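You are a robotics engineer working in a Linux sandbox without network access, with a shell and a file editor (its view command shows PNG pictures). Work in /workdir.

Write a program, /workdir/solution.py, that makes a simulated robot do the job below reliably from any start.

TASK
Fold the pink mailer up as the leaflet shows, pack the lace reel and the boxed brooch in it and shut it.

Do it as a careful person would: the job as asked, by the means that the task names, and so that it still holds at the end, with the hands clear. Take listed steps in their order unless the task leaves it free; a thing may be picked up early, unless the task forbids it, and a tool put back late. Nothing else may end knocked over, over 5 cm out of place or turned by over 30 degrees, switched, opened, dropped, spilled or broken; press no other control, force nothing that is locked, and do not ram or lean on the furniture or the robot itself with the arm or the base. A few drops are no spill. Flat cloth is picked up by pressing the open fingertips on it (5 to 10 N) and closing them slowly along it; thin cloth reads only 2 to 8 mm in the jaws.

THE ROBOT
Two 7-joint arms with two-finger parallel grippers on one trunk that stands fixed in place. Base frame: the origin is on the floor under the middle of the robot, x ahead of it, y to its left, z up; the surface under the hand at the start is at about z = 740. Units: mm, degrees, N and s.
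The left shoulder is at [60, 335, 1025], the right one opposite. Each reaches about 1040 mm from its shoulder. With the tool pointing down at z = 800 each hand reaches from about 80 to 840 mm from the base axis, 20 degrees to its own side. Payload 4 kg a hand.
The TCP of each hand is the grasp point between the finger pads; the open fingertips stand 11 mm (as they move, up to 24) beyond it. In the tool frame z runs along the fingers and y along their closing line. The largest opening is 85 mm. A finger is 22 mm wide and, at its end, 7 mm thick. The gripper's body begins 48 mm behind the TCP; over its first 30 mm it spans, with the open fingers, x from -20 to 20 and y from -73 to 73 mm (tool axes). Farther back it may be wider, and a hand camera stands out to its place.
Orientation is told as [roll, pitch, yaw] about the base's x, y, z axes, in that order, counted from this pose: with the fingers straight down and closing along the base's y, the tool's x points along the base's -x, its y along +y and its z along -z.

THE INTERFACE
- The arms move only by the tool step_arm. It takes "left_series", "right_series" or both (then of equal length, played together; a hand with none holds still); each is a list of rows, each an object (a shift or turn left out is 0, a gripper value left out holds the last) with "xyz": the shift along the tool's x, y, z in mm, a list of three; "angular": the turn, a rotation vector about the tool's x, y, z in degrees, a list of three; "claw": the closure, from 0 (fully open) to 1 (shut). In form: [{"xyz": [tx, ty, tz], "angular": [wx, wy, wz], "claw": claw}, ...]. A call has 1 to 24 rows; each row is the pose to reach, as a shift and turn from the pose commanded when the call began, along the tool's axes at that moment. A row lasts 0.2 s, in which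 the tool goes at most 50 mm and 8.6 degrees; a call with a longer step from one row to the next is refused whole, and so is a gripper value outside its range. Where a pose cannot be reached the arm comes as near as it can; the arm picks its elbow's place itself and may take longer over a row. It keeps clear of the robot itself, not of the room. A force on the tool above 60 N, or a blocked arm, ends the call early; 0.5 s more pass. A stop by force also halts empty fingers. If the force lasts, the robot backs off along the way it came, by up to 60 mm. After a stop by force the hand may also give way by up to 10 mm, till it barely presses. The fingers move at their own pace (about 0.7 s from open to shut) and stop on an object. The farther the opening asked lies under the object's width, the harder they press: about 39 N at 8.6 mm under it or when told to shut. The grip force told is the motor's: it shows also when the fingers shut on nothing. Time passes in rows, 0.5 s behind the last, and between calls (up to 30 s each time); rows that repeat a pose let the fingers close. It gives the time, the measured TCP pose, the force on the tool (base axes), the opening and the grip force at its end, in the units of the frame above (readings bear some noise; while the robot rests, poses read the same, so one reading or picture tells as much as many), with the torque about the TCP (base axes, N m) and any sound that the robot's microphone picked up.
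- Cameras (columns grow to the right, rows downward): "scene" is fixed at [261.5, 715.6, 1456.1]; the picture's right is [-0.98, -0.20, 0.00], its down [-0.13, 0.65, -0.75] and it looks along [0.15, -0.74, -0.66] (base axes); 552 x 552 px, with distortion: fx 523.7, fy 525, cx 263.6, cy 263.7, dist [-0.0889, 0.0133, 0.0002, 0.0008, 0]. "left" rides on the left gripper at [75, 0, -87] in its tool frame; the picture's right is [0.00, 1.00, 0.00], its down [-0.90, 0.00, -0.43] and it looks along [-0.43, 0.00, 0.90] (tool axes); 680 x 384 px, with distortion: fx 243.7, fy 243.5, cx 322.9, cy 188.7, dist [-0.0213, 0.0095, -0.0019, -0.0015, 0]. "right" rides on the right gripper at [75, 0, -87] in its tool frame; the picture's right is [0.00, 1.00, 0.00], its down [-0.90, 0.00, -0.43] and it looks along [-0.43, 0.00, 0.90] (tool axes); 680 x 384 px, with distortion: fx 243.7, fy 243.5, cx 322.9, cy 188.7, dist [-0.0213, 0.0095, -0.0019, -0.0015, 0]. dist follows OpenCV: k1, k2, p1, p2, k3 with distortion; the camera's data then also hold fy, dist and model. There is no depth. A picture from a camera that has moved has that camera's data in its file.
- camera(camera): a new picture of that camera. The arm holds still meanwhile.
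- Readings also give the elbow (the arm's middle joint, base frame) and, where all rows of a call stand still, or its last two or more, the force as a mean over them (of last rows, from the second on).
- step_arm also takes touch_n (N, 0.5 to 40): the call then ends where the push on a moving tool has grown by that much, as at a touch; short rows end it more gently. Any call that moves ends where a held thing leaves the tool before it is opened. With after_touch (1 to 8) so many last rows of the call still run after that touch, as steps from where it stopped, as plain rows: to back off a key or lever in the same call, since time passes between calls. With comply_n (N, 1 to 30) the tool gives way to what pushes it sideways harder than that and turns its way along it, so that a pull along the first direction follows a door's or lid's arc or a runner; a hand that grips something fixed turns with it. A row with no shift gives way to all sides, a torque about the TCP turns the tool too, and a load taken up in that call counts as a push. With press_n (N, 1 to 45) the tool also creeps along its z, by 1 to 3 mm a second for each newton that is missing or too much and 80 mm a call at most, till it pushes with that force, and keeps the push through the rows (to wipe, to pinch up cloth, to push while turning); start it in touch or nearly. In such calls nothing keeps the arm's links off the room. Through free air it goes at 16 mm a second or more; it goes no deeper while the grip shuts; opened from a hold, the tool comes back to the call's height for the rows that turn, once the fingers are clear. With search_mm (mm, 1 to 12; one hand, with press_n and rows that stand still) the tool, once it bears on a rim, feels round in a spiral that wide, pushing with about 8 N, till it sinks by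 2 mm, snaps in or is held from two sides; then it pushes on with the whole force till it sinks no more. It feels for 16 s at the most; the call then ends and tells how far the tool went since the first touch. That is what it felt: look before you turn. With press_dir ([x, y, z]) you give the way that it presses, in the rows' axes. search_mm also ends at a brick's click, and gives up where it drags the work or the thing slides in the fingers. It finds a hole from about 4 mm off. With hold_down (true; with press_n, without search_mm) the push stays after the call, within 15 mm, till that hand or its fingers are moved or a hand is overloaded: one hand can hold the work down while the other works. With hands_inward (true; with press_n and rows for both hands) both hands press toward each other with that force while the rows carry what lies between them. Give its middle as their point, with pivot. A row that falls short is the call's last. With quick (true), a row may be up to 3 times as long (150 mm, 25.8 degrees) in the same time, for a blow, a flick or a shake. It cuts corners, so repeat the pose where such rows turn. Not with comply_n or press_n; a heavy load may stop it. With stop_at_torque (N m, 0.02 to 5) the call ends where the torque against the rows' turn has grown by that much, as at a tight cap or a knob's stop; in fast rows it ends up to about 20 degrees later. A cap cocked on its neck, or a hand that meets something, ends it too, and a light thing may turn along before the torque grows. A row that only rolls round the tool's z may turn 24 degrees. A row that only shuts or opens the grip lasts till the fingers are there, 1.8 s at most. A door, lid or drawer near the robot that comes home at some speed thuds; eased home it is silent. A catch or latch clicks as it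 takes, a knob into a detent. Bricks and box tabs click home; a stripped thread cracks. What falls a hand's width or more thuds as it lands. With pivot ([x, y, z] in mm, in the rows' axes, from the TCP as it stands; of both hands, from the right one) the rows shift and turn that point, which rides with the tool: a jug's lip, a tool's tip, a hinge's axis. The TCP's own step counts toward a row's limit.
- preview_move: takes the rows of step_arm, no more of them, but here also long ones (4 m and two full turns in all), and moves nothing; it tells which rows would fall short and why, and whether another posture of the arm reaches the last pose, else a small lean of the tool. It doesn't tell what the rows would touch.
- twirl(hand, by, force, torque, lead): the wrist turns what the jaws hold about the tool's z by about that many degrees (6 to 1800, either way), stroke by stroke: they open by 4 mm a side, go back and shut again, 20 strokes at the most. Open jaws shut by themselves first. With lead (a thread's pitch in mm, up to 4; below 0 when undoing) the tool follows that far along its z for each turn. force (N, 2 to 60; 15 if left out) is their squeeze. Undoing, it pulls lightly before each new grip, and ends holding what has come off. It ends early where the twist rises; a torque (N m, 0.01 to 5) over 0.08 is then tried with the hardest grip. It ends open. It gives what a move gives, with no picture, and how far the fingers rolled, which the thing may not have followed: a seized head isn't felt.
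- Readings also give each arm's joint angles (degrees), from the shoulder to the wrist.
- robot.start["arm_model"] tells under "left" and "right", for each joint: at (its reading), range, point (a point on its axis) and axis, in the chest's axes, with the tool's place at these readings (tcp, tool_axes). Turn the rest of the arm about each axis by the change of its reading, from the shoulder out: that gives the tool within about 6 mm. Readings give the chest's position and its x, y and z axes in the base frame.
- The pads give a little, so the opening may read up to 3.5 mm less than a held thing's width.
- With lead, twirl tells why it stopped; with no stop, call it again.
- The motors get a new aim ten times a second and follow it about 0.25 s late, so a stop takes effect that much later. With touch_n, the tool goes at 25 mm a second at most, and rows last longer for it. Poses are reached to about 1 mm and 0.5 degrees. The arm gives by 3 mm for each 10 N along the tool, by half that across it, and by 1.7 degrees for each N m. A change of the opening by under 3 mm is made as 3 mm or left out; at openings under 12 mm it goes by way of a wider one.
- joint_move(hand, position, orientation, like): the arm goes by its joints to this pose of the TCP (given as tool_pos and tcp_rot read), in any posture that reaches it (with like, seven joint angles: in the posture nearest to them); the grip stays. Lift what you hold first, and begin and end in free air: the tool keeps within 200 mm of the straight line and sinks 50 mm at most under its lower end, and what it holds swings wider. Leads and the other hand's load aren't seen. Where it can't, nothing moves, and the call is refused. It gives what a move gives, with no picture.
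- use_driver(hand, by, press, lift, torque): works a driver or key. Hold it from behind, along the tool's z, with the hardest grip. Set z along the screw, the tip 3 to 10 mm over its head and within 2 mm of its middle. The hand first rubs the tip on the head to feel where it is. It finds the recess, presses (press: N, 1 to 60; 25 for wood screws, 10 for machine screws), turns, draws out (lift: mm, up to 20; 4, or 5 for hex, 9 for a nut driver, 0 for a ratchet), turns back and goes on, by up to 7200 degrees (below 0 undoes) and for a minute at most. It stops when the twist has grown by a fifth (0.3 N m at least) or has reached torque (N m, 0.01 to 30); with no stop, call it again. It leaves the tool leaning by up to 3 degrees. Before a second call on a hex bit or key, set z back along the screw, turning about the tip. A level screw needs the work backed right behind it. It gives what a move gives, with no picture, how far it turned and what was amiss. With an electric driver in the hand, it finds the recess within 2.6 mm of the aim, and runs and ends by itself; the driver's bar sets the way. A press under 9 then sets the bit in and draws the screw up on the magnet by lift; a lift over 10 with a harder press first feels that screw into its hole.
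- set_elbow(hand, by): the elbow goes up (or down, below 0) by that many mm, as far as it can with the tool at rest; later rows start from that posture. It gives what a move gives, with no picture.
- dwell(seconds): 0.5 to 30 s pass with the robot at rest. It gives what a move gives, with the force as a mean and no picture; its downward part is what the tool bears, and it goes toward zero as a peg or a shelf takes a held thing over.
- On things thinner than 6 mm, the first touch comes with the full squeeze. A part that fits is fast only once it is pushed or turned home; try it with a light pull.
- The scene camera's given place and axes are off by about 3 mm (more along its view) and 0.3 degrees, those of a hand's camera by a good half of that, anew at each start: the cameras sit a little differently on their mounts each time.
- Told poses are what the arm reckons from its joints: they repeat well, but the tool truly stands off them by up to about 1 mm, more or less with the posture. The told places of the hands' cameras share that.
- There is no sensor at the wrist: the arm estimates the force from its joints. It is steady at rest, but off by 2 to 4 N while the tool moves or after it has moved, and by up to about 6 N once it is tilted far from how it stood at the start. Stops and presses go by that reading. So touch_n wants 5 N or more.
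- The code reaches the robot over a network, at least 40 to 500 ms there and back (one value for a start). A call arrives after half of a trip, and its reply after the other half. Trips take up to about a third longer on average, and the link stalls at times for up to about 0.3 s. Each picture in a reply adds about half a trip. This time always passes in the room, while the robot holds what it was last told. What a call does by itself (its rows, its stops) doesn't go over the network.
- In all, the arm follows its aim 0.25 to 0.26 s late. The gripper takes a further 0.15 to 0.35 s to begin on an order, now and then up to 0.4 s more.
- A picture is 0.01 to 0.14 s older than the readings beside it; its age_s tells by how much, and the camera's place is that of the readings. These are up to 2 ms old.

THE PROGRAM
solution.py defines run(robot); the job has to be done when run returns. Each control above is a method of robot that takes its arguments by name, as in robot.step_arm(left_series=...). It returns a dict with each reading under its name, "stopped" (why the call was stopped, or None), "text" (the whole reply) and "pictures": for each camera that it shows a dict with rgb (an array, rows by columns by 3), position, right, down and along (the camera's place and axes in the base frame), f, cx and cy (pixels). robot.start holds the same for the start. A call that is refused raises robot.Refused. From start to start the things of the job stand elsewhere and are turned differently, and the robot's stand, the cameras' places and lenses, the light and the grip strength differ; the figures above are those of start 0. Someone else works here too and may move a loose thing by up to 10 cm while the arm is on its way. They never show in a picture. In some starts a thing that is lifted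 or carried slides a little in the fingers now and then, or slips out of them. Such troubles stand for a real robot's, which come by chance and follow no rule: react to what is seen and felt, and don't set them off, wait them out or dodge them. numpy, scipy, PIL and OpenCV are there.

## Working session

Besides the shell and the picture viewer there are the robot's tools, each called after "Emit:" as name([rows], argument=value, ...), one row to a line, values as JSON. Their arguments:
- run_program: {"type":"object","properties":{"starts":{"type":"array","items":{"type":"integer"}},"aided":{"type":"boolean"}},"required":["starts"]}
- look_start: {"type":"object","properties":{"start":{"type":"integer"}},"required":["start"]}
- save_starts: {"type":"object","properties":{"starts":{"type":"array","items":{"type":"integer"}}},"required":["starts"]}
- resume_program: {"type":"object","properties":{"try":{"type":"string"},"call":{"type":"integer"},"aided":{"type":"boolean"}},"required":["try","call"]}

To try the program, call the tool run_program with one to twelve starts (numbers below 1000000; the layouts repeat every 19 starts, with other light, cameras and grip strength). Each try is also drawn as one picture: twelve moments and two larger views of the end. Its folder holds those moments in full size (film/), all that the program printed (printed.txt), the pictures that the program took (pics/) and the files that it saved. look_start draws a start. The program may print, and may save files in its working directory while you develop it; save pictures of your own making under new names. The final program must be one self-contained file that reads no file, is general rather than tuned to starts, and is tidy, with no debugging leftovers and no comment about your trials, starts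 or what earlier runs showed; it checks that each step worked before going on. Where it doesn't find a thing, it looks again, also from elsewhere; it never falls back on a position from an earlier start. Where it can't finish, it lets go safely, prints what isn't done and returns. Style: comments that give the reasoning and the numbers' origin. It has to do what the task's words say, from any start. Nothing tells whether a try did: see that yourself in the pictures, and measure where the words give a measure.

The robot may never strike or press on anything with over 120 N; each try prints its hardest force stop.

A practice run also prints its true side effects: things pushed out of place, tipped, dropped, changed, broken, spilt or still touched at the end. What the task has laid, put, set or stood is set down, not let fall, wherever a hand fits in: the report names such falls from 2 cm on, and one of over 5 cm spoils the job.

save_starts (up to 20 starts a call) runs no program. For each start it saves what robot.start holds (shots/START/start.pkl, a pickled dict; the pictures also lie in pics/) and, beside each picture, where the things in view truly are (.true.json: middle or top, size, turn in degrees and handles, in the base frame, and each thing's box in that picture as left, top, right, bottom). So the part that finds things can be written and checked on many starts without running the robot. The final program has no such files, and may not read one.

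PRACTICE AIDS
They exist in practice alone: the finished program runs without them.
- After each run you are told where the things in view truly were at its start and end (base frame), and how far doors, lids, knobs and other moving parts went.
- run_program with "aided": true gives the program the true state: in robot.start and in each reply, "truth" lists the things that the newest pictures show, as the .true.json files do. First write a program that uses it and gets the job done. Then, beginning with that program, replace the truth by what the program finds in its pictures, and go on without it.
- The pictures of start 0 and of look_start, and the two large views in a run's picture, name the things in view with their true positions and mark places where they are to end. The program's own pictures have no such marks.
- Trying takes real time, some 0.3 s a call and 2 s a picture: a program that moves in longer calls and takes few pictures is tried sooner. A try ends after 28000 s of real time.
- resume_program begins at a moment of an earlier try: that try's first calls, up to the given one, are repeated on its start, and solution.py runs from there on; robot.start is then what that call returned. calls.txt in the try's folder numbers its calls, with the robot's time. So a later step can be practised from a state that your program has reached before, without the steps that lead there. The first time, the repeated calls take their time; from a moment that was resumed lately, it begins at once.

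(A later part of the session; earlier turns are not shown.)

```bash
cd /workdir && cat src/p2_vision.py
```

```text
# ---------------------------------------------------------------------------------------------
# Vision
# ---------------------------------------------------------------------------------------------

class View:
    """A picture with its camera. Colours are judged against the green of the table top in the
    same picture, since exposure and colour cast differ between cameras."""

    def __init__(self, picture, mount=np.zeros(6)):
        self.told = (np.asarray(picture['position'], float),
                     np.array([picture[k] for k in ('right', 'down', 'along')], float))
        self.remount(mount)
        self.focal = vec(picture['f'], picture.get('fy', picture['f']))
        self.centre = vec(picture['cx'], picture['cy'])
        self.lens = picture.get('dist', np.zeros(5))
        self.rgb = cv2.GaussianBlur(np.asarray(picture['rgb'], np.float32), (0, 0), 0.7)
        red, self.green, blue = np.moveaxis(self.rgb, -1, 0)
        # The table is the greenest large thing in any view; the grippers are darker than 45.
        lit = self.green > min(45, np.median(self.green))
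        ratio = red / (self.green + 1)
        table = np.median(self.rgb[lit & (ratio <= np.percentile(ratio[lit], 5) + 0.08)], 0) + 1
        # Zero on the table in light or shade, and linear in the pixel, so blur doesn't shift edges.
        self.red = red - self.green * float(table[0] / table[1])
        self.redness = self.red / (self.green + 10)
        yellowness = (self.green * float(table[2] / table[1]) - blue) / (self.green + 10)
        # Redness is 0 +- 0.04 on the table, about 0.15 on white and 0.35 or more on the card (less
        # where red is overexposed). The wooden floor is as red as the card, but much yellower.
        self.table = (self.redness < 0.075) & (self.green > 0.33 * table[1])
        self.pink = ((self.redness > np.where(red > 240, 0.1, 0.22)) & (red > 0.4 * table[0])
                     & (yellowness < 0.1 * self.redness))

    def remount(self, mount):
        """Correct the told place by a shift along and a turn about the camera's own axes."""
        self.position = self.told[0] + mount[:3] @ self.told[1]
        self.axes = rx(mount[3]) @ ry(mount[4]) @ rz(mount[5]) @ self.told[1]

    def project(self, points):
        """Pixels of base-frame points; those behind the camera land far outside the picture."""
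        p = (np.asarray(points, float) - self.position) @ self.axes.T
        x, y = np.moveaxis(p[..., :2] / np.maximum(p[..., 2:], 5.0), -1, 0)
        k1, k2, p1, p2, k3 = self.lens
        r2 = x * x + y * y
        near = np.minimum(1.0, 3.0 / (r2 + 1e-9))  # the lens model ends at the picture's corners
        r2 = r2 * near
        radial = 1 + r2 * (k1 + r2 * (k2 + r2 * k3))
        u = x * radial + 2 * p1 * x * y * near + p2 * (r2 + 2 * x * x * near)
        v = y * radial + p1 * (r2 + 2 * y * y * near) + 2 * p2 * x * y * near
        return np.clip(np.stack([u, v], -1) * self.focal + self.centre, -8000, 8000)

    def sample(self, image, pixels):
        """The image at these pixels (a 2-d array of them); 0 outside the picture."""
        return cv2.remap(np.asarray(image, np.float32), pixels.astype(np.float32), None, cv2.INTER_LINEAR)

    def plan(self, image, x, y, z):
        """The image as it lies on the level plane at height z, at these grids of x and y."""
        return self.sample(image, self.project(np.dstack([x, y, np.full(x.shape, z)])))


def rings_of(pixels):
    return np.split(pixels, np.cumsum([len(p) for _, p in RIMS])[:-1])


def cover(view, pixels, scale):
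    """Mask of what the mailer with these rim pixels covers, at this scale of the picture."""
    mask = np.zeros([int(scale * n) for n in view.green.shape], np.uint8)
    rings = rings_of(pixels)
    for upper, lower in zip(rings[::2], rings[1::2]):
        hull = cv2.convexHull(np.round(8 * scale * np.vstack([upper, lower])).astype(np.int32))
        cv2.fillConvexPoly(mask, hull, 1, shift=3)
    return mask


def silhouette(view, pixels):
    """Which of the rim's pixels lie on the mailer's silhouette, and their outward normals."""
    height, width = view.green.shape
    mask, rings = cover(view, pixels, 2), rings_of(pixels)  # twice as fine: an edge is 2 pixels wide
    tangent = np.vstack([np.roll(r, -1, 0) - np.roll(r, 1, 0) for r in rings])
    normal = tangent[:, ::-1] * (1, -1) / (np.linalg.norm(tangent, axis=1, keepdims=True) + 1e-9)
    steps = vec(-4, -0.8, 0.8, 4)[:, None]
    covered = view.sample(mask, 2 * (pixels[:, None] + steps * normal[:, None])) > 0.5
    flip = ~covered[:, :2].any(1) & covered[:, 2]
    edge = flip | ~covered[:, 2:].any(1) & covered[:, 1]
    edge &= (pixels > 4).all(1) & (pixels < (width - 5, height - 5)).all(1)
    normal[flip] *= -1
    return np.flatnonzero(edge), normal[edge]


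def card_edges(view, pixels, normals, reach):
    """For each pixel, how far along its normal the nearest step from card to table lies (else nan)."""
    steps = np.arange(-reach - 3, reach + 3.01, 0.5)
    line = pixels[:, None] + steps[:, None] * normals[:, None]
    red, pink, table = (view.sample(image, line) for image in (view.red, view.pink, view.table))
    # The step is where the profile crosses the mean of its values 2.5 pixels to either side.
    excess = red[:, 5:-5] - (red[:, :-10] + red[:, 10:]) / 2
    clean = (pink[:, :-10] > 0.5) & (table[:, 10:] > 0.5)
    crossing = clean[:, :-1] & (excess[:, :-1] >= 0) & (excess[:, 1:] < 0)
    where = steps[5:-6] + 0.5 * excess[:, :-1] / np.maximum(excess[:, :-1] - excess[:, 1:], 1e-6)
    where = np.where(crossing, where, np.inf)
    nearest = where[np.arange(len(where)), np.abs(where).argmin(1)]
    return np.where(np.isfinite(nearest), nearest, np.nan)


def fit_outline(views, draw, guess, spread, reaches=(14, 10, 7, 4, 3, 2, 2)):
    """Fit parameters so that the mailer's silhouette lies on the edges between card and table.

    draw(parameters) gives the rim's pixels in each view; guess and spread are the prior; reaches
    are the search widths in pixels. Returns parameters, their spread and the number of points hit.
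    """
    prior, p = np.diag(1 / np.square(spread)), guess.copy()
    for reach in reaches:
        moved = [draw(p + step) for step in 0.1 * np.eye(len(p))]
        slopes, misses = [np.zeros((0, len(p)))], [np.zeros(0)]
        for k, (view, pixels) in enumerate(zip(views, draw(p))):
            index, normals = silhouette(view, pixels)
            if len(index):
                misses.append(card_edges(view, pixels[index], normals, reach))
                slopes.append(np.stack([((m[k] - pixels)[index] * normals).sum(1) / 0.1 for m in moved], 1))
        slopes, misses = np.vstack(slopes), np.concatenate(misses)
        slopes, misses = slopes[~np.isnan(misses)], misses[~np.isnan(misses)]
        step = np.zeros(len(p))
        for _ in range(6):  # Cauchy weights; neighbours on an edge count as a quarter each
            weight = 0.25 / (1 + ((misses - slopes @ step) / (0.3 * reach)) ** 2)
            information = slopes.T @ (weight[:, None] * slopes) + prior
            step = np.linalg.solve(information, slopes.T @ (weight * misses) + prior @ (guess - p))
        p += step
    return p, np.sqrt(np.diag(np.linalg.inv(information))), int((np.abs(misses - slopes @ step) < 1).sum())


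def fit_area(views, draw, guess, spread):
    """Rough fit from far off: step each parameter while the mailer covers more card and less table."""
    evidence = [1.0 * view.pink - view.table for view in views]

    def score(p):  # a step of one spread has to win 30 pixels
        covered = sum(e[cover(view, pixels, 1) > 0].sum() for e, view, pixels in zip(evidence, views, draw(p)))
        return covered - 30 * np.abs((p - guess) / spread).sum()

    p, best = guess, score(guess)
    for size in (4, 2, 1, 0.5):
        before = -np.inf
        while best > before:
            before = best
            for step in size * np.diag(spread):
                best, p = max((best, p), *((score(q), q) for q in (p + step, p - step)), key=lambda c: c[0])
    return p


class Sighting:
    """The mailer's place, and the angles of the creases in `free` (name -> spread), from pictures."""

    def __init__(self, views, frame, angles, free=None):
        free = free or {}

        def draw(p):
            points = rim_points(Frame(*p[:3]), {**angles, **dict(zip(free, p[3:]))})
            return [view.project(points) for view in views]

        spread = vec(6, 6, 3, *free.values())
        rough = fit_area(views, draw, vec(frame.x, frame.y, frame.yaw, *(angles.get(n, 0) for n in free)), spread)
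        p, spread, self.support = fit_outline(views, draw, rough, spread)
        self.frame = Frame(*p[:3])
        self.angles = {**angles, **dict(zip(free, p[3:]))}
        self.spread = dict(zip(['x', 'y', 'yaw', *free], spread))


def calibrate(views, frame):
    """The hand cameras' mounts and the flat blank's place, from views (side -> list) taken with
    different turns of the wrists: a mount's error turns with the wrist, and the blank stays."""
    def mounts(p):
        return {LEFT: p[3:9], RIGHT: p[9:15]}

    def draw(p):
        points = rim_points(Frame(*p[:3]), {})
        for s in HAND:
            for view in views[s]:
                view.remount(mounts(p)[s])
        return [view.project(points) for s in HAND for view in views[s]]

    mount_spread = [2.0] * 3 + [0.2] * 3  # as the robot's description gives it
    p, _, support = fit_outline([view for s in HAND for view in views[s]], draw,
                                vec(frame.x, frame.y, frame.yaw, *[0] * 12), vec(10, 10, 5, *2 * mount_spread))
    return mounts(p), Frame(*p[:3]), support


def table_grid(step):
    """x and y of a grid over all of the table that the hands can reach."""
    return np.meshgrid(np.arange(100, 900, step), np.arange(-700, 700, step), indexing='ij')


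def find_blank(views):
    """Rough place of the flat blank: its outline is matched with a plan of card against table."""
    step, half = 5.0, 62
    x, y = table_grid(step)
    plan = np.clip(sum(v.plan(1.0 * v.pink - v.table, x, y, TABLE_Z + CARD) for v in views), -1, 1)
    plan = np.pad(plan, half)
    best = (-np.inf, None)
    for yaw in range(0, 360, 4):
        shape = np.zeros((2 * half + 1, 2 * half + 1), np.float32)
        for _, _, _, outline in PATTERN.values():
            corners = np.array(outline, float) @ rz(yaw)[:2, :2].T / step + half
            cv2.fillConvexPoly(shape, np.round(8 * corners[:, ::-1]).astype(np.int32), 1, shift=3)
        shape = 2 * shape - cv2.dilate(shape, np.ones((11, 11)))  # card +1, a band round it -1
        score = cv2.matchTemplate(plan, shape, cv2.TM_CCORR) / np.abs(shape).sum()
        cell = np.unravel_index(score.argmax(), score.shape)
        if score[cell] > best[0]:
            best = (score[cell], Frame(x[cell], y[cell], wrap(yaw)))
    return best[1] if best[0] > 0.5 else None


def find_table_edge(views):
    """x of the table's near edge as a line (slope, intercept) over y, from views straight above it."""
    x, y = table_grid(2.0)
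    found = []
    for view in views:
        top = view.plan(view.table, x, y, TABLE_Z) > 0.5
        # Pieces of the table are large; stray greenish spots on the floor or the stand are not.
        _, labels, stats, _ = cv2.connectedComponentsWithStats(
            cv2.morphologyEx(top.astype(np.uint8), cv2.MORPH_OPEN, np.ones((7, 7))))
        top = (labels > 0) & (stats[labels, cv2.CC_STAT_AREA] > 6000)
        beyond = view.plan(~view.pink, x, y, TABLE_Z) > 0.5  # in view, and not the card's overhang
        found += [(y[i, j], x[i, j]) for j, i in enumerate(top.argmax(0))
                  if i >= 8 and beyond[i - 8:i - 2, j].all() and abs(y[i, j] - view.position[1]) < 350]
    if len(found) < 80:
        return None
    y, x = np.array(found).T
    near = np.abs(x - np.percentile(x, 30)) < 20
    for width in (10, 5, 3):
        line = np.polyfit(y[near], x[near], 1)
        near = np.abs(np.polyval(line, y) - x) < width
        if near.sum() < 80:
            return None
    return line


ITEM_WIDTH, ITEM_HEIGHT = 54.0, 18.0  # both the reel and the brooch's box
ITEM_SCORE = 0.55                     # their outlines score 0.65 to 0.9, anything else under 0.45


def fit_item(view, x, y, z, shape, reach=14):
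    """(score, Frame) of the 'round' or 'square' top at height z near x, y. Both tops are lighter
    than their sides, the table and the card; a score of 1 is a strong step all round."""
    margin = reach + 42
    gx, gy = np.meshgrid(x + np.arange(-margin, margin + 1), y + np.arange(-margin, margin + 1), indexing='ij')
    light = np.log(cv2.GaussianBlur(view.plan(view.green, gx, gy, z), (0, 0), 0.8) + 10)
    slope = np.stack(np.gradient(light))
    slope /= np.linalg.norm(slope, axis=0) + 0.02  # so that a shadow's edge can't outweigh the rest
    if shape == 'round':
        normals = np.c_[cos(np.arange(0, 360, 5)), sin(np.arange(0, 360, 5))]
        points, yaws = ITEM_WIDTH / 2 * normals, [0]
    else:
        normals = np.repeat([(1, 0), (0, 1), (-1, 0), (0, -1)], 18, 0)
        points = ITEM_WIDTH / 2 * normals + np.tile(np.linspace(-24, 24, 18), 4)[:, None] * normals[:, ::-1]
        yaws = range(-45, 45, 2)
    best = (-1.0, None)
    for yaw in yaws:
        turn = rz(yaw)[:2, :2].T
        corners = np.round(points @ turn).astype(int) + 42
        score = sum(-np.tensordot(n, slope[:, i:i + 2 * reach + 1, j:j + 2 * reach + 1], 1)
                    for (i, j), n in zip(corners, normals @ turn)) / len(points)
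        i, j = np.unravel_index(score.argmax(), score.shape)
        if score[i, j] > best[0]:
            best = (score[i, j], Frame(x + i - reach, y + j - reach, yaw))
    return best


def find_items(views):
    """shape -> Frame of the reel and the brooch's box where they lie on the table. Both bear a
    small rose, and unlike the leaflet's drawings they have bare table round them."""
    def ring(inner, outer):
        radius = np.hypot(*np.mgrid[-outer:outer + 1:2, -outer:outer + 1:2])
        inside = (radius >= inner) & (radius <= outer)
        return inside / inside.sum()

    x, y = table_grid(2.0)
    z = TABLE_Z + ITEM_HEIGHT
    best = {}
    for view in views:
        red = view.plan(np.clip(view.redness, 0, 0.8) * (view.green > 45), x, y, z)
        rose = cv2.filter2D(red, -1, ring(0, 4)) - cv2.filter2D(red, -1, ring(14, 18))
        bare = cv2.filter2D(view.plan(view.table, x, y, z), -1, ring(44, 60))
        card = cv2.filter2D(view.plan(view.pink, x, y, z), -1, ring(34, 40))
        peak = (rose > 0.1) & (rose == cv2.dilate(rose, np.ones((21, 21))))
        for i, j in np.argwhere(peak & (bare > 0.3) & (card < 0.3)):
            score, place, shape = max(((*fit_item(view, x[i, j], y[i, j], z, shape), shape)
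                                       for shape in ('round', 'square')), key=lambda fit: fit[0])
            if score > best.get(shape, (ITEM_SCORE,))[0]:
                best[shape] = (score, place)
    return {shape: place for shape, (_, place) in best.items()}
```

```bash
cd /workdir && tail -48 runs/059_start4/log.txt | cut -c1-260; echo ------; tail -42 runs/059_start11/log.txt | cut -c1-260
```

```text
148 t355 hold_lid:1169 r F3,-4,1 e1 g3 [504 -162 4 t0]   
149 t357 hold_lid:1173 r F2,-4,15 e1 g3 z118.4 [503 -162 4 t0]   
== hold_lid done; call 149; frame [ 503.4 -161.3    4.3] err [0.4 0.7 0.3]
150 t358 hold_wing:1183 l F0,0,-1 e2 g0    
151 t362 swing_flap:916 l F-3,2,0 e1 g0 [502 -163 5 t1] llw=142  
152 t365 swing_flap:920 l F0,4,-1 e2 g0  llw=76  
153 t368 hold_wing:1185 l F0,2,1 e2 g50  llw=124  
154 t370 hold_wing:1186 l F-2,0,0 e3 g6 [504 -161 3 t1] llw=172  
155 t372 hold_wing:1191 l F-4,2,14 e3 g6 z130.9 [504 -161 3 t2] l=2  
== hold_wing done; call 155; frame [ 503.4 -161.3    4.3] err [-0.6 -0.3  1.3]
156 t373 fold_wing:1198 r F3,-3,0 e5 g30 [504 -161 3 t3]   
157 t375 fold_wing:1199 r F2,-1,0 e1 g30    
158 t378 swing_flap:916 r F2,-4,0 e1 g0 [503 -160 2 t3] rlw=163  
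159 t381 swing_flap:919 l F0,2,14 e5 g6 r F2,-3,1 e1 g0    
160 t383 swing_flap:920 r F2,-3,0 e1 g0  rlw=92  
161 t385 fold_wing:1202 r F5,-1,0 e1 g0    
   sight [-1.9  0.7  2.6] +- [0.5 0.6 0.4] n69 rlw 96(92)
== fold_wing done; call 162; frame [ 501.1 -159.3    4.6] err [-1.9  0.7  2.6]
163 t389 tuck_in:1227 r F6,-2,4 e3 g0 [500 -158 -2 t2] tf=88  
164 t392 swing:1225 l F-4,3,5 e3 g6 r F2,-2,4 e2 g0 [505 -160 1 t1] l=37 tf=97  
165 t394 swing:1225 l F4,2,12 e7 g7 r F-2,-2,7 e3 g0 [512 -159 5 t1] l=56 tf=101  
166 t395 swing:1225 l F6,2,14 e8 g8 r F-1,-3,6 e3 g0  tf=99  
167 t398 tuck_in:1240 r F5,0,3 e2 g0 [510 -158 6 t0] l=66 tf=56  
168 t399 tuck_in:1241 l F-3,1,7 e3 g14 [510 -158 5 t0] liw=90 llw=160 lwt=89  
169 t402 tuck_in:1242 l F-2,1,-1 e8 g16 [498 -121 3 t0] l=64 llw=103  
== tuck_in done; call 169; frame [ 501.1 -159.3    4.6] err [  3.1 -38.3   1.6]
170 t404 shut_lid:1250 r F5,-2,5 e3 g0 [497 -122 3 t0] l=86  
171 t406 shut_lid:1251 r F6,-2,9 e2 g0 z93.5    
172 t410 shut_lid:1252 l F-2,2,-1 e0 g16 r F5,-2,9 e0 g0    
173 t412 shut_lid:1253 r F4,-3,-1 e4 g0 [496 -123 2 t0] l=83  
174 t415 shut_lid:1254 l F0,1,0 e0 g0 r F2,-1,0 e1 g0 [495 -123 2 t0] l=52 tf=44  
175 t419 shut_lid:1255 l F0,0,0 e1 g0 r F2,-1,1 e1 g0    
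   sight [-4.   0.   0.8] +- [0.2 0.3 0.2] n177 l 38(52)
!! shut_lid did not work
178 t432 shut_lid:1250 r F4,-1,0 e1 g0 [497 -56 -6 t0] l=51  
179 t434 shut_lid:1251 r F2,-4,9 e9 g0 z83.1    
180 t438 shut_lid:1252 l F1,0,0 e1 g0 r F1,-4,9 e0 g0    
181 t440 shut_lid:1253 r F2,-2,-2 e5 g0 [497 -54 -6 t0]   
182 t442 shut_lid:1254 l F-1,1,-1 e0 g0 r F3,-1,-1 e1 g0  fw=91  
183 t446 shut_lid:1255 l F-1,1,-1 e1 g0 r F3,-1,-1 e1 g0    
   sight [-3.7  0.6  0.9] +- [0.3 0.4 0.2] n179 l 55(51)
!! shut_lid did not work
Traceback (most recent call last):
  File "solution.py", line 1414, in run
    else: raise Failed(name)
          ^^^^^^^^^^^^^^^^^^
<run_path>.Failed: shut_lid

------
124 t276 take_posture:602 l F2,0,1 e1 g0 J[ -5  46  39 116 114 -84 -12] r F-2,0,2 e2 g0    
   sight [-0.1  0.1  0.9] +- [0.3 0.3 0.2] n183 l 2(0)
127 t279 hold_lid:1168 r F-2,0,2 e1 g36    
128 t281 hold_lid:1169 r F-2,0,2 e1 g3 [458 75 1 t0]   
129 t282 hold_lid:1173 r F-2,-2,14 e2 g3 z118.9 [458 75 1 t1] l=2  
== hold_lid done; call 129; frame [457.9  75.1   0.9] err [-0.1  0.1 -0.1]
130 t284 hold_wing:1183 l F2,-1,1 e1 g0 [458 75 1 t2]   
131 t287 swing_flap:916 l F2,1,0 e1 g0 [457 74 2 t1] llw=136  
132 t289 swing_flap:920 l F3,-1,2 e2 g0 [458 74 2 t1] llw=72  
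133 t292 hold_wing:1185 l F3,1,2 e1 g50  llw=120  
134 t294 hold_wing:1186 l F2,-2,2 e1 g6 [458 75 1 t0] llw=172  
135 t296 hold_wing:1191 l F1,0,14 e1 g6 z130.1 [458 75 1 t1]   
== hold_wing done; call 135; frame [457.9  75.1   0.9] err [-0.1  0.1 -0.1]
136 t297 fold_wing:1198 r F-2,0,1 e4 g30    
137 t298 fold_wing:1199 r F-1,1,3 e1 g30    
138 t302 swing_flap:916 r F-3,1,3 e1 g0 [455 78 -1 t2] rlw=170  
139 t304 swing_flap:919 l F2,1,15 e4 g6 r F-2,0,2 e1 g0  rlw=172  
140 t307 swing_flap:920 r F-1,1,1 e1 g0 [455 78 -1 t1] rlw=97  
141 t309 fold_wing:1202 r F-1,1,1 e2 g0    
   sight [-0.4  1.   0.9] +- [0.5 0.5 0.4] n119 rlw 96(97)
== fold_wing done; call 142; frame [454.6  79.   -0.1] err [-0.4  1.   0.9]
143 t312 tuck_in:1227 r F1,0,5 e3 g0 [452 80 -4 t1] tf=89  
144 t315 swing:1225 l F2,0,6 e1 g6 r F-2,-1,6 e3 g0 [456 78 -2 t0] l=34 tf=99  
145 t317 swing:1225 l F4,1,4 e3 g6 r F-2,-1,3 e1 g0 [460 78 1 t1] l=62 tf=107  
146 t318 swing:1225 l F5,2,4 e1 g6 r F-2,-2,2 e2 g0 [458 77 2 t0] l=64  
147 t320 tuck_in:1240 r F0,2,5 e2 g0 [455 75 1 t0] fw=89  
148 t322 tuck_in:1241 l F2,0,0 e3 g16 [455 75 0 t0] llw=154  
149 t323 tuck_in:1242 l F2,0,2 e1 g16 [454 75 0 t0] bw=91 l=65 llw=103 tf=105  
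== tuck_in done; call 149; frame [454.6  79.   -0.1] err [ 0.6  4.  -0.1]
150 t325 shut_lid:1250 r F1,0,3 e0 g0 [452 75 0 t0] l=88 tf=92  
151 t327 shut_lid:1251 r F-1,-2,10 e6 g0 z86.7  l=92 tf=88  
152 t331 shut_lid:1252 l F2,0,2 e2 g16 r F-1,-2,10 e0 g0    
153 t333 shut_lid:1253 r F0,-1,-1 e4 g0    
154 t336 shut_lid:1254 l F2,-1,1 e1 g0 r F-1,1,-1 e2 g0    
155 t339 shut_lid:1255 l F1,-1,1 e1 g0 r F-1,1,-1 e2 g0    
   sight [-0.1  0.4  0.2] +- [0.3 0.3 0.2] n199 l 90(92)
== shut_lid done; call 157; frame [451.9  75.4   0.2] err [-0.1  0.4  0.2]
    lace reel true [19. 28. 12.] -84.0 0 seen [26.  25.7  0. ] 0.0
    boxed brooch true [-11. -33.  12.] -92.0 0 seen [ -4.2 -33.2   0. ] -1.0
158 t343 clear_hands:1260 l F2,0,1 e2 g85 r F0,0,0 e1 g85    
== clear_hands done; call 158; frame [451.9  75.4   0.2] err [-0.1  0.4  0.2]
ALL DONE bw=91 fw=89 l=92 lbe=90 lfe=89 liw=85 llw=103 low=90 lwt=94 rbe=90 rfe=90 riw=90 rlw=97 row=90 rwt=89 tf=88
```

```bash
cd /workdir && head -112 runs/059_start4/log.txt | cut -c1-200
```

```text
1 t2 survey:664 l F2,-1,0 e0 g85 J[ 14  17 -26  91   8  74 139] r F1,-2,0 e1 g85 J[   8   13   43   98   -9   73 -143] [507 -117 36 t0]   
2 t14 take_posture:602 l F1,0,1 e98 g85 J[ 43  24  40  87 164 -93  -2] r F1,-2,-1 e1 g85 J[   8   13   43   98   -9   73 -143]    
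3 t28 take_posture:602 l F1,0,0 e0 g85 r F1,-1,-1 e297 g85 J[ 45  24  42  87 163 -93  -1]    
== survey done; call 5; frame [ 504.4 -117.5   36.3] err [-2.6 -0.5  0.3]
   edge [ -0.1 378.7] {'round': array([490., 168.,   0.]), 'square': array([ 544., -478.,  -15.])}
6 t34 place_blank:749 l F1,1,0 e1 g0 r F2,-1,0 e1 g0    
9 t42 place_blank:757 l F0,-1,1 e1 g0 r F2,-1,0 e1 g0 [468 -153 2 t0]   
12 t48 calibrate_ca:768 l F1,1,0 e1 g0 r F1,-2,0 e1 g0    
== place_blank done; call 14; frame [ 466.5 -153.4    2.6] err [-1.5 -0.4  0.6]
   mounts {1: array([-0.7,  2.7, -2.3, -0.1,  0.3,  0.5]), -1: array([-0.9, -0.1,  1.1,  0.1, -0.1,  0.1])} lifter 1
15 t54 crease_back:805 l F0,-2,1 e1 g0 r F3,-2,1 e2 g0    
16 t56 crease_back:807 r F-3,-4,20 e3 g0 z27.0    
17 t58 crease_back:808 l F-4,0,-1 e2 g0 [476 -152 2 t29] bw=29 fw=7  
18 t62 crease_back:809 l F0,0,1 e1 g0 [483 -151 2 t42] bw=42 fw=1  
19 t65 crease_back:811 l F0,0,1 e1 g0 r F3,-2,0 e5 g0 [480 -154 2 t40] bw=40  
20 t68 crease_back:813 l F2,0,1 e1 g0 [467 -155 2 t0] bw=38  
   sight [-0.7 -1.1  0.5] +- [0.2 0.2 0.1] n347 bw 37(38) l 0(0) fw -1(1)
== crease_back done; call 22; frame [ 466.3 -156.1    2.5] err [-0.7 -1.1  0.5]
23 t71 fold_front:829 l F1,0,-1 e1 g0 r F2,-2,1 e1 g0    
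24 t73 fold_front:831 r F-4,-5,26 e5 g0 z23.2    
25 t75 fold_front:832 l F-5,1,0 e3 g0 [469 -154 2 t0] fw=51  
26 t77 fold_front:833 l F-6,1,1 e4 g0  fw=136 lfe=-2 rfe=-2  
27 t79 fold_front:835 l F-12,5,20 e13 g0  fw=154 lfe=-47 rfe=-47  
28 t83 fold_front:836 l F-5,3,13 e6 g0 r F-1,-4,30 e8 g0  fw=160 lfe=-76 rfe=-76  
29 t87 fold_front:837 l F0,0,-1 e0 g50 [470 -154 2 t0] fw=92 lfe=-41 rfe=-41  
   sight [-2.2 -1.1 -0.1] +- [0.3 0.4 0.1] n202 fw 97(92) bw 37(37)
== fold_front done; call 30; frame [ 467.8 -155.1    1.9] err [-2.2 -1.1 -0.1]
31 t91 hold_back_wa:862 l F1,1,2 e1 g50 r F2,-2,8 e4 g0 [468 -155 2 t0]   
32 t92 hold_back_wa:865 r F0,-4,20 e4 g0 z23.6    
33 t94 hold_back_wa:866 l F0,2,2 e1 g50    
34 t97 hold_back_wa:867 l F2,7,1 e5 g51  bw=79 lbe=6  
35 t98 hold_back_wa:868 l F-5,4,1 e2 g3 [468 -156 1 t0] bw=89 lbe=2  
36 t100 hold_back_wa:869 l F-5,4,1 e1 g3    
37 t102 hold_back_wa:874 r F4,-1,0 e3 g0 [471 -156 2 t0]   
== hold_back_wall done; call 37; frame [ 467.8 -155.1    1.9] err [-3.2  0.9 -0.1]
38 t105 move_in:884 l F-2,2,3 e1 g3 r F2,0,-1 e1 g0 [504 -156 1 t0]   
39 t107 move_in:886 l F-5,6,18 e1 g3 z40.7    
   sight [-3.2  1.2  0.2] +- [0.5 0.4 0.2] n145 fw 98(91) l -1(0)
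== move_in done; call 40; frame [ 500.8 -154.8    1.2] err [-3.2  1.2  0.2]
41 t112 swing_flap:916 r F1,-2,-1 e1 g0 [503 -156 0 t0] rbe=160  
42 t113 swing_flap:919 l F-3,4,20 e2 g3 r F1,-3,-1 e1 g0  rbe=158  
43 t115 swing_flap:920 r F2,-1,-1 e1 g0 [504 -156 0 t0] rbe=87  
44 t120 swing_flap:916 r F3,-2,2 e1 g0 [507 -154 0 t0] fw=80 rbe=89 rfe=164  
45 t122 swing_flap:919 l F-1,3,18 e3 g3 r F3,-2,3 e1 g0    
46 t125 swing_flap:920 r F2,-1,0 e1 g0 [510 -156 2 t0] lbe=-1 rbe=71 rfe=93  
47 t130 fold_ears:941 r F2,-2,-1 e0 g0 [509 -156 2 t0] fw=86 lfe=-37  
   sight [-2.2 -0.5  0. ] +- [0.5 0.5 0.2] n136 rbe 83(71) rfe 84(93)
== first_ears done; call 48; frame [ 506.8 -156.5    2. ] err [-2.2 -0.5  0. ]
49 t133 raise_side:964 l F0,-4,18 e7 g3 r F2,-1,0 e1 g0 [509 -156 2 t3] liw=2  
50 t134 raise_side:965 r F4,-6,3 e1 g0 [508 -155 1 t3] row=-8  
51 t136 raise_side:966 l F-4,4,21 e4 g3 [509 -155 1 t0] row=-0  
52 t137 raise_side:967 l F-4,4,18 e4 g3 z22.1    
53 t142 raise_side:968 r F2,-2,0 e1 g0  rbe=87  
54 t144 raise_side:971 r F2,-2,-1 e0 g0    
   sight [-2.9 -0.7  0.6] +- [0.5 0.5 0.2] n129 row 2(-0) rwt -0(-0) riw -5(0)
56 t149 raise_side:975 r F3,-1,-1 e0 g0    
!! first_raise did not work
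57 t151 raise_side:964 l F-2,-2,18 e2 g3 r F3,-2,1 e0 g0 [509 -154 1 t7] liw=5 low=-2 lwt=4  
58 t152 raise_side:965 r F2,-3,0 e1 g0    
59 t153 raise_side:966 l F-2,3,21 e5 g3 [509 -155 1 t1] liw=0 low=1 lwt=-1 riw=4 row=9 rwt=5  
60 t155 raise_side:967 l F0,3,19 e5 g3 z21.2 [509 -155 1 t0]   
61 t159 raise_side:968 r F1,-3,3 e2 g0 [508 -155 1 t0] rbe=89 riw=10 row=90 rwt=88  
62 t161 raise_side:971 r F3,-1,0 e1 g0  riw=2 rwt=44  
   sight [-2.3  7.7  0.2] +- [0.7 1.1 0.3] n49 row 39(90) rwt 49(44) riw -2(2)
== first_raise done; call 63; frame [ 505.7 -147.3    1.2] err [-2.3  7.7  0.2]
64 t166 roll_side:993 r F2,-2,0 e1 g50 [509 -155 1 t0] bw=90 lbe=0 row=46  
65 t169 roll_side:994 r F1,-10,0 e4 g51 [508 -154 1 t0] rbe=92 riw=3 row=90 rwt=61  
66 t171 roll_side:995 r F0,-10,8 e6 g34  rbe=94 riw=49 rwt=98  
67 t174 roll_side:996 r F-1,-2,9 e3 g22  rbe=89 rfe=91 riw=69 rwt=93  
68 t176 roll_side:998 r F2,-1,0 e1 g30  rbe=87 rfe=89 riw=37 row=61 rwt=60  
!! first_roll did not work
69 t180 take_posture:602 l F3,3,20 e6 g3 r F2,-1,0 e156 g30 J[-11  54  40  97 116 -94 -18] [513 -155 2 t0] riw=23 rwt=33  
70 t183 roll_side:993 r F2,-3,0 e0 g50 [512 -154 2 t0] row=22  
71 t186 roll_side:994 r F2,-10,2 e4 g51 [512 -154 1 t0] rbe=94 rfe=92 riw=32 row=90 rwt=46  
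72 t189 roll_side:995 r F2,-5,0 e6 g32 [511 -153 1 t0] rbe=92 riw=58 rwt=92  STOP stopped in row 8 (right hand): the held thing left the tool; the commanded pose 
73 t191 roll_side:995 r F-2,-8,2 e4 g36  rbe=90 riw=56  
74 t193 roll_side:996 r F2,-5,3 e2 g18  rfe=89 riw=88 rwt=80  
75 t195 roll_side:998 r F2,-1,-1 e0 g30  riw=102 rwt=77  
!! first_roll did not work
76 t199 take_posture:602 l F1,4,20 e6 g3 r F3,-2,0 e156 g30 J[-11  53  40  96 116 -94 -19]    
77 t203 roll_side:993 r F3,-2,-1 e1 g50    
78 t205 roll_side:994 r F3,-9,-1 e3 g51  rfe=91  
79 t208 roll_side:995 r F1,-7,5 e3 g36  fw=89 riw=99 rwt=81 HEARD click 
80 t210 roll_side:996 r F1,-8,3 e5 g10 [510 -152 1 t0]   
81 t212 roll_side:998 r F1,-1,0 e1 g30 [511 -152 1 t0] rfe=90  
82 t214 roll_side:1000 r F0,-1,0 e1 g0 [511 -153 1 t0]   
83 t216 roll_side:1001 r F-1,3,13 e11 g0 z84.6  riw=85 rwt=94  
84 t217 roll_side:1004 r F2,-1,-1 e8 g0    
== first_roll done; call 84; frame [ 505.7 -147.3    1.2] err [-5.3  5.7  0.2]
85 t221 change_hands:1015 r F2,-1,0 e1 g35 [511 -154 1 t0]   
86 t224 change_hands:1016 r F6,0,0 e2 g3 [509 -154 0 t0]   
87 t225 change_hands:1021 r F3,-1,17 e3 g3 z57.6 [508 -154 0 t0]   
88 t227 change_hands:1022 l F4,-2,12 e1 g31    
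89 t230 change_hands:1023 l F0,1,1 e9 g0 [508 -153 1 t0]   
   sight [-2.8 -0.9 -0.4] +- [1.  0.5 0.4] n100 lfe -39(-37)
== change_hands done; call 90; frame [ 505.2 -153.9    0.6] err [-2.8 -0.9 -0.4]
91 t235 swing_flap:916 l F-3,2,-1 e1 g0  lbe=161  
92 t237 swing_flap:919 l F-3,2,-1 e1 g0 r F4,-1,18 e8 g3    
93 t239 swing_flap:920 l F-2,0,0 e1 g0  lbe=90  
94 t244 swing_flap:916 l F1,2,1 e2 g0 [509 -156 0 t0] lfe=161  
95 t245 swing_flap:919 l F1,1,1 e2 g0 r F3,-4,16 e11 g3    
96 t248 swing_flap:920 l F1,1,2 e2 g0  lfe=88  
97 t252 fold_ears:941 l F-1,0,0 e1 g0    
   sight [-2.5 -0.1  0.5] +- [0.7 0.5 0.3] n142 lbe 81(90) lfe 84(88)
== second_ears done; call 98; frame [ 506.5 -156.1    0.5] err [-2.5 -0.1  0.5]
99 t255 raise_side:964 l F-1,2,1 e1 g0 r F0,3,32 e3 g3 [510 -157 0 t9]   
100 t256 raise_side:965 l F0,1,0 e1 g0 [510 -158 0 t9]   
101 t258 raise_side:966 r F-1,1,41 e2 g3 [511 -157 0 t0] liw=5 low=10 lwt=5  
102 t259 raise_side:967 r F3,1,18 e2 g3 z38.4 [510 -157 0 t0]   
103 t263 raise_side:968 l F1,0,4 e1 g0  lfe=90 liw=10 low=90 lwt=86  
104 t266 raise_side:971 l F-1,1,1 e1 g0  lfe=88 liw=2 lwt=42  
   sight [-4.9  2.6 -0.2] +- [1.8 3.5 0.8] n43 low 46(90) lwt 48(42) liw -4(2)
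```

```bash
cd /workdir; ls runs | tail -8; ls runs/059_start4 runs/059_start4/film; nproc
```

```text
056_start7
057_start0
057_start11
057_start14
057_start4
058_start0
059_start11
059_start4
runs/059_start4:
calls.txt
film
film.png
joints.pkl
log.txt
pics
printed.txt
record.pkl
solution.py
states.pkl

runs/059_start4/film:
00_0s.png
01_42s.png
02_62s.png
03_87s.png
04_105s.png
05_137s.png
06_169s.png
07_214s.png
08_252s.png
09_313s.png
10_368s.png
11_447s.png
2
```

```bash
cd /workdir && for d in runs/05[3-9]*; do [ -f $d/log.txt ] || continue; echo "$d: $(grep -E '^   sight|place_blank done|mounts' $d/log.txt | sed -E 's/ \+- .*n([0-9]+).*/n\1/; s/   sight //; s/== place_blank done.*err/CAL/; s/ +/ /g' | tr '\n' ' ' | cut -c1-700)"; done
```

```text
runs/053_start7: 
runs/054_start0: CAL [ 0.6 -0.2 -0.4]  mounts {1: array([-0.1, 1.2, -0.2, -0.1, 0. , -0.1]), -1: array([-0.7, 0.5, 0.3, -0.1, -0.1, 0. ])} lifter 1 [ 0.4 0.2 -0.4]n368 [-0.4 0.5 0. ]n212 [-0.8 -0.5 -0.3]n140 [-0.5 0.4 -0.3]n192 [-0.9 -1.6 0.5]n74 [-1.6 -0.9 -0.1]n116 
runs/054_start7: CAL [ 0.2 1.1 -0.1]  mounts {1: array([ 0.2, 1. , -0.4, -0.1, 0.1, -0.1]), -1: array([-0.7, 0.5, -1.2, -0.1, -0.1, -0.1])} lifter 1 [0. 0.6 0.3]n382 [-0.4 0.8 -0.3]n146 [-1.3 1.5 -0.1]n111 [-1.2 0.5 -0.1]n173 [-0.9 2.6 -0. ]n134 
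runs/055_start7: [-0.5 1. 0. ]n147 [-0.8 2.8 -0.2]n127 [-0.7 3.4 0.5]n131 [-0.6 2.5 0.3]n127 
runs/056_start7: [-0.4 2.5 0.4]n169 [-1.1 1.7 0.6]n79 [-1.4 0.6 0. ]n110 [ 0.2 1. -0. ]n118 [-0.5 3.8 -0.1]n47 [-0.8 1.6 0.2]n228 [-1.1 1.3 -0. ]n238 [-0.2 1.8 0.4]n171 
runs/057_start0: CAL [ 0.8 0.2 -0.6]  mounts {1: array([ 0.2, 1.2, -0.1, -0.1, 0. , -0.1]), -1: array([-0.5, 0.4, 0.3, -0.1, -0.1, 0.1])} lifter 1 [ 0.1 -0. -0.4]n377 [-0.9 0.6 -0.2]n209 [-0.4 0.1 -0.3]n150 [-0.5 1. -0.3]n176 [-1.4 0.1 0.7]n63 [-3.7 -0.3 -1.3]n116 [-0.7 -0.2 -0.1]n110 [-2.1 0.3 -0.6]n49 [-1.1 -0.1 0.1]n179 [-3.1 -0.4 -0.8]n157 [-2.4 -0.1 1.7]n176 [-1.4 0.9 -0.4]n255 [-1.1 0.2 -0.3]n337 
runs/057_start11: CAL [ 0.3 -0.3 -0.1]  mounts {1: array([-0.7, 3.1, -0. , -0.1, 0.1, 0.2]), -1: array([-0.7, 1.1, -1.8, 0. , -0. , 0.2])} lifter -1 [ 0.6 0.2 -0.4]n376 [1.1 0.3 0.3]n227 [-0.2 -2.4 0.3]n138 [-0.6 -0.3 -0.1]n166 [-0.9 -0.5 -0.4]n75 [-1.7 1. 0.2]n131 [ 0.3 0.6 -0.1]n113 [-0.9 -1.8 0. ]n49 [-0.9 0.4 -0. ]n212 [-0.9 0.2 -0.1]n209 
runs/057_start14: CAL [ 1.1 -0.5 0.5]  mounts {1: array([ 1. , 1.6, -0.3, -0.1, 0. , 0.1]), -1: array([ 0.6, 1.2, -2.3, 0. , -0.2, 0.2])} lifter -1 [ 1. -0.5 -0.5]n421 
runs/057_start4: CAL [-1.6 -0.6 -0.1]  mounts {1: array([-0.5, 2.2, -2.7, -0.1, 0.2, 0.4]), -1: array([-0.6, 0.1, 0.9, 0.1, -0.1, 0.1])} lifter 1 
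runs/058_start0: 
runs/059_start11: CAL [ 0.2 -0.6 -0.2]  mounts {1: array([-1. , 3. , -0.1, -0. , 0.1, 0.1]), -1: array([-0.6, 0.9, -1.4, 0. , 0. , 0.2])} lifter -1 [-0. -0.3 -0.2]n359 [ 0.6 -0. -0.4]n227 [-0.8 -0.6 -0.2]n131 [-1. -0.6 -0.4]n150 [-1.1 -0.5 -0.2]n64 [-2.4 0.9 1.2]n135 [-0.8 0.7 0.2]n127 [-3.8 -2.7 2.1]n55 [-0.2 0.1 0.8]n186 [-0.1 0.1 0.9]n183 [-0.4 1. 0.9]n119 [-0.1 0.4 0.2]n199 
runs/059_start4: CAL [-1.5 -0.4 0.6]  mounts {1: array([-0.7, 2.7, -2.3, -0.1, 0.3, 0.5]), -1: array([-0.9, -0.1, 1.1, 0.1, -0.1, 0.1])} lifter 1 [-0.7 -1.1 0.5]n347 [-2.2 -1.1 -0.1]n202 [-3.2 1.2 0.2]n145 [-2.2 -0.5 0. ]n136 [-2.9 -0.7 0.6]n129 [-2.3 7.7 0.2]n49 [-2.8 -0.9 -0.4]n100 [-2.5 -0.1 0.5]n142 [-4.9 2.6 -0.2]n43 [-2. -0. 0.1]n173 [-2.6 -0.3 0.3]n162 [-1.9 0.7 2.6]n69 [-4. 0. 0.8]n177 [-3.7 0.6 0.9]n179 
```

```bash
cd /workdir && head -62 runs/059_start11/log.txt | cut -c1-170 | sed -n '24,62p'; ls runs/059_start4/pics | head -50; cat dev/tv4.py | head -40
```

```text
28 t75 fold_front:836 l F-1,2,29 e8 g0 r F-7,-2,14 e6 g0  fw=161 lfe=-76 rfe=-76  
29 t79 fold_front:837 r F-1,2,1 e1 g50  fw=92 lfe=-41 rfe=-41  
   sight [ 0.6 -0.  -0.4] +- [0.3 0.4 0.1] n227 fw 96(92) bw 37(38)
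== fold_front done; call 30; frame [420.6  75.    3.6] err [ 0.6 -0.  -0.4]
31 t82 hold_back_wa:862 l F0,0,6 e3 g0 r F-1,1,1 e1 g50 [419 76 4 t0]   
32 t84 hold_back_wa:865 l F-1,2,21 e4 g0 z23.4    
33 t85 hold_back_wa:866 r F0,1,2 e1 g50    
34 t87 hold_back_wa:867 r F3,-5,-1 e5 g50  bw=82 rbe=5  
35 t88 hold_back_wa:868 r F-2,-3,3 e1 g3 [420 76 4 t0] bw=90 rbe=1  
36 t90 hold_back_wa:869 r F-2,-3,3 e1 g3    
37 t92 hold_back_wa:874 l F0,-2,0 e2 g0    
== hold_back_wall done; call 37; frame [420.6  75.    3.6] err [ 0.6 -1.  -0.4]
38 t95 move_in:884 l F3,-1,2 e1 g0 r F0,-1,3 e1 g3 [451 75 0 t0]   
39 t96 move_in:886 r F-4,-5,21 e1 g3 z41.2 [451 76 0 t0]   
   sight [-0.8 -0.6 -0.2] +- [0.5 0.5 0.2] n131 fw 95(91) l 2(0)
== move_in done; call 40; frame [450.2  75.4  -0.2] err [-0.8 -0.6 -0.2]
41 t101 swing_flap:916 l F0,0,1 e0 g0 [452 76 0 t0] lbe=160  
42 t102 swing_flap:919 l F1,0,1 e0 g0 r F-3,-4,20 e6 g3    
43 t105 swing_flap:920 l F3,-1,1 e2 g0  lbe=88  
44 t109 swing_flap:916 l F3,1,2 e1 g0 [455 74 0 t0] fw=80 lbe=93 lfe=161  
45 t110 swing_flap:919 l F3,0,3 e1 g0 r F0,-3,20 e7 g3    
46 t113 swing_flap:920 l F2,-1,2 e2 g0 [455 75 0 t0] lbe=88 lfe=87  
47 t118 fold_ears:941 l F2,-2,2 e2 g0  fw=91  
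   sight [-1.  -0.6 -0.4] +- [0.4 0.5 0.2] n150 lbe 83(88) lfe 84(87)
== first_ears done; call 48; frame [454.   74.4  -0.4] err [-1.  -0.6 -0.4]
49 t120 raise_side:964 l F2,0,1 e1 g0 r F-1,2,8 e3 g3 [455 73 0 t8] row=3 rwt=5  
50 t122 raise_side:965 l F1,-1,1 e1 g0    
51 t123 raise_side:966 r F-4,-5,20 e5 g3 [455 74 0 t0] liw=5 low=11 lwt=5 row=1 rwt=1  
52 t124 raise_side:967 r F-5,-5,20 e5 g3 z41.0    
53 t128 raise_side:968 l F1,0,3 e1 g0  lfe=90 liw=10 low=90 lwt=87  
54 t131 raise_side:971 l F0,0,2 e1 g0 [455 75 0 t0] liw=2 lwt=42  
   sight [-1.1 -0.5 -0.2] +- [0.4 1.7 0.2] n64 low 44(90) lwt 46(42) liw -2(2)
== first_raise done; call 55; frame [453.9  74.5  -0.2] err [-1.1 -0.5 -0.2]
56 t135 roll_side:993 l F2,-1,2 e2 g50  low=45  
57 t137 roll_side:994 l F2,1,2 e2 g50  lbe=90 liw=4 low=90 lwt=60  
58 t141 roll_side:995 l F1,1,3 e1 g33  liw=49 lwt=99  
59 t143 roll_side:996 l F0,2,6 e4 g9  liw=112 lwt=69  
60 t145 roll_side:998 l F1,0,-1 e1 g30  liw=102 lwt=77  
61 t147 roll_side:1000 l F-1,1,0 e2 g0    
000_left.json
000_left.png
000_right.json
000_right.png
000_scene.json
000_scene.png
006_left.json
006_left.png
007_right.json
007_right.png
010_left.json
010_left.png
011_right.json
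011_right.png
014_left.json
014_left.png
015_right.json
015_right.png
018_left.json
018_left.png
019_right.json
019_right.png
029_left.json
029_left.png
030_right.json
030_right.png
041_left.json
041_left.png
054_right.json
054_right.png
065_right.json
065_right.png
073_right.json
073_right.png
083_right.json
083_right.png
116_left.json
116_left.png
125_left.json
125_left.png
134_left.json
134_left.png
146_left.json
146_left.png
147_right.json
147_right.png
150_left.json
150_left.png
152_left.json
152_left.png
__name__='x'; exec(open('dev/tv1.py').read())
def load(f):
    j=json.load(open(f[:-4]+'.json')); j['rgb']=cv2.imread(f)[:,:,::-1]; return j
```

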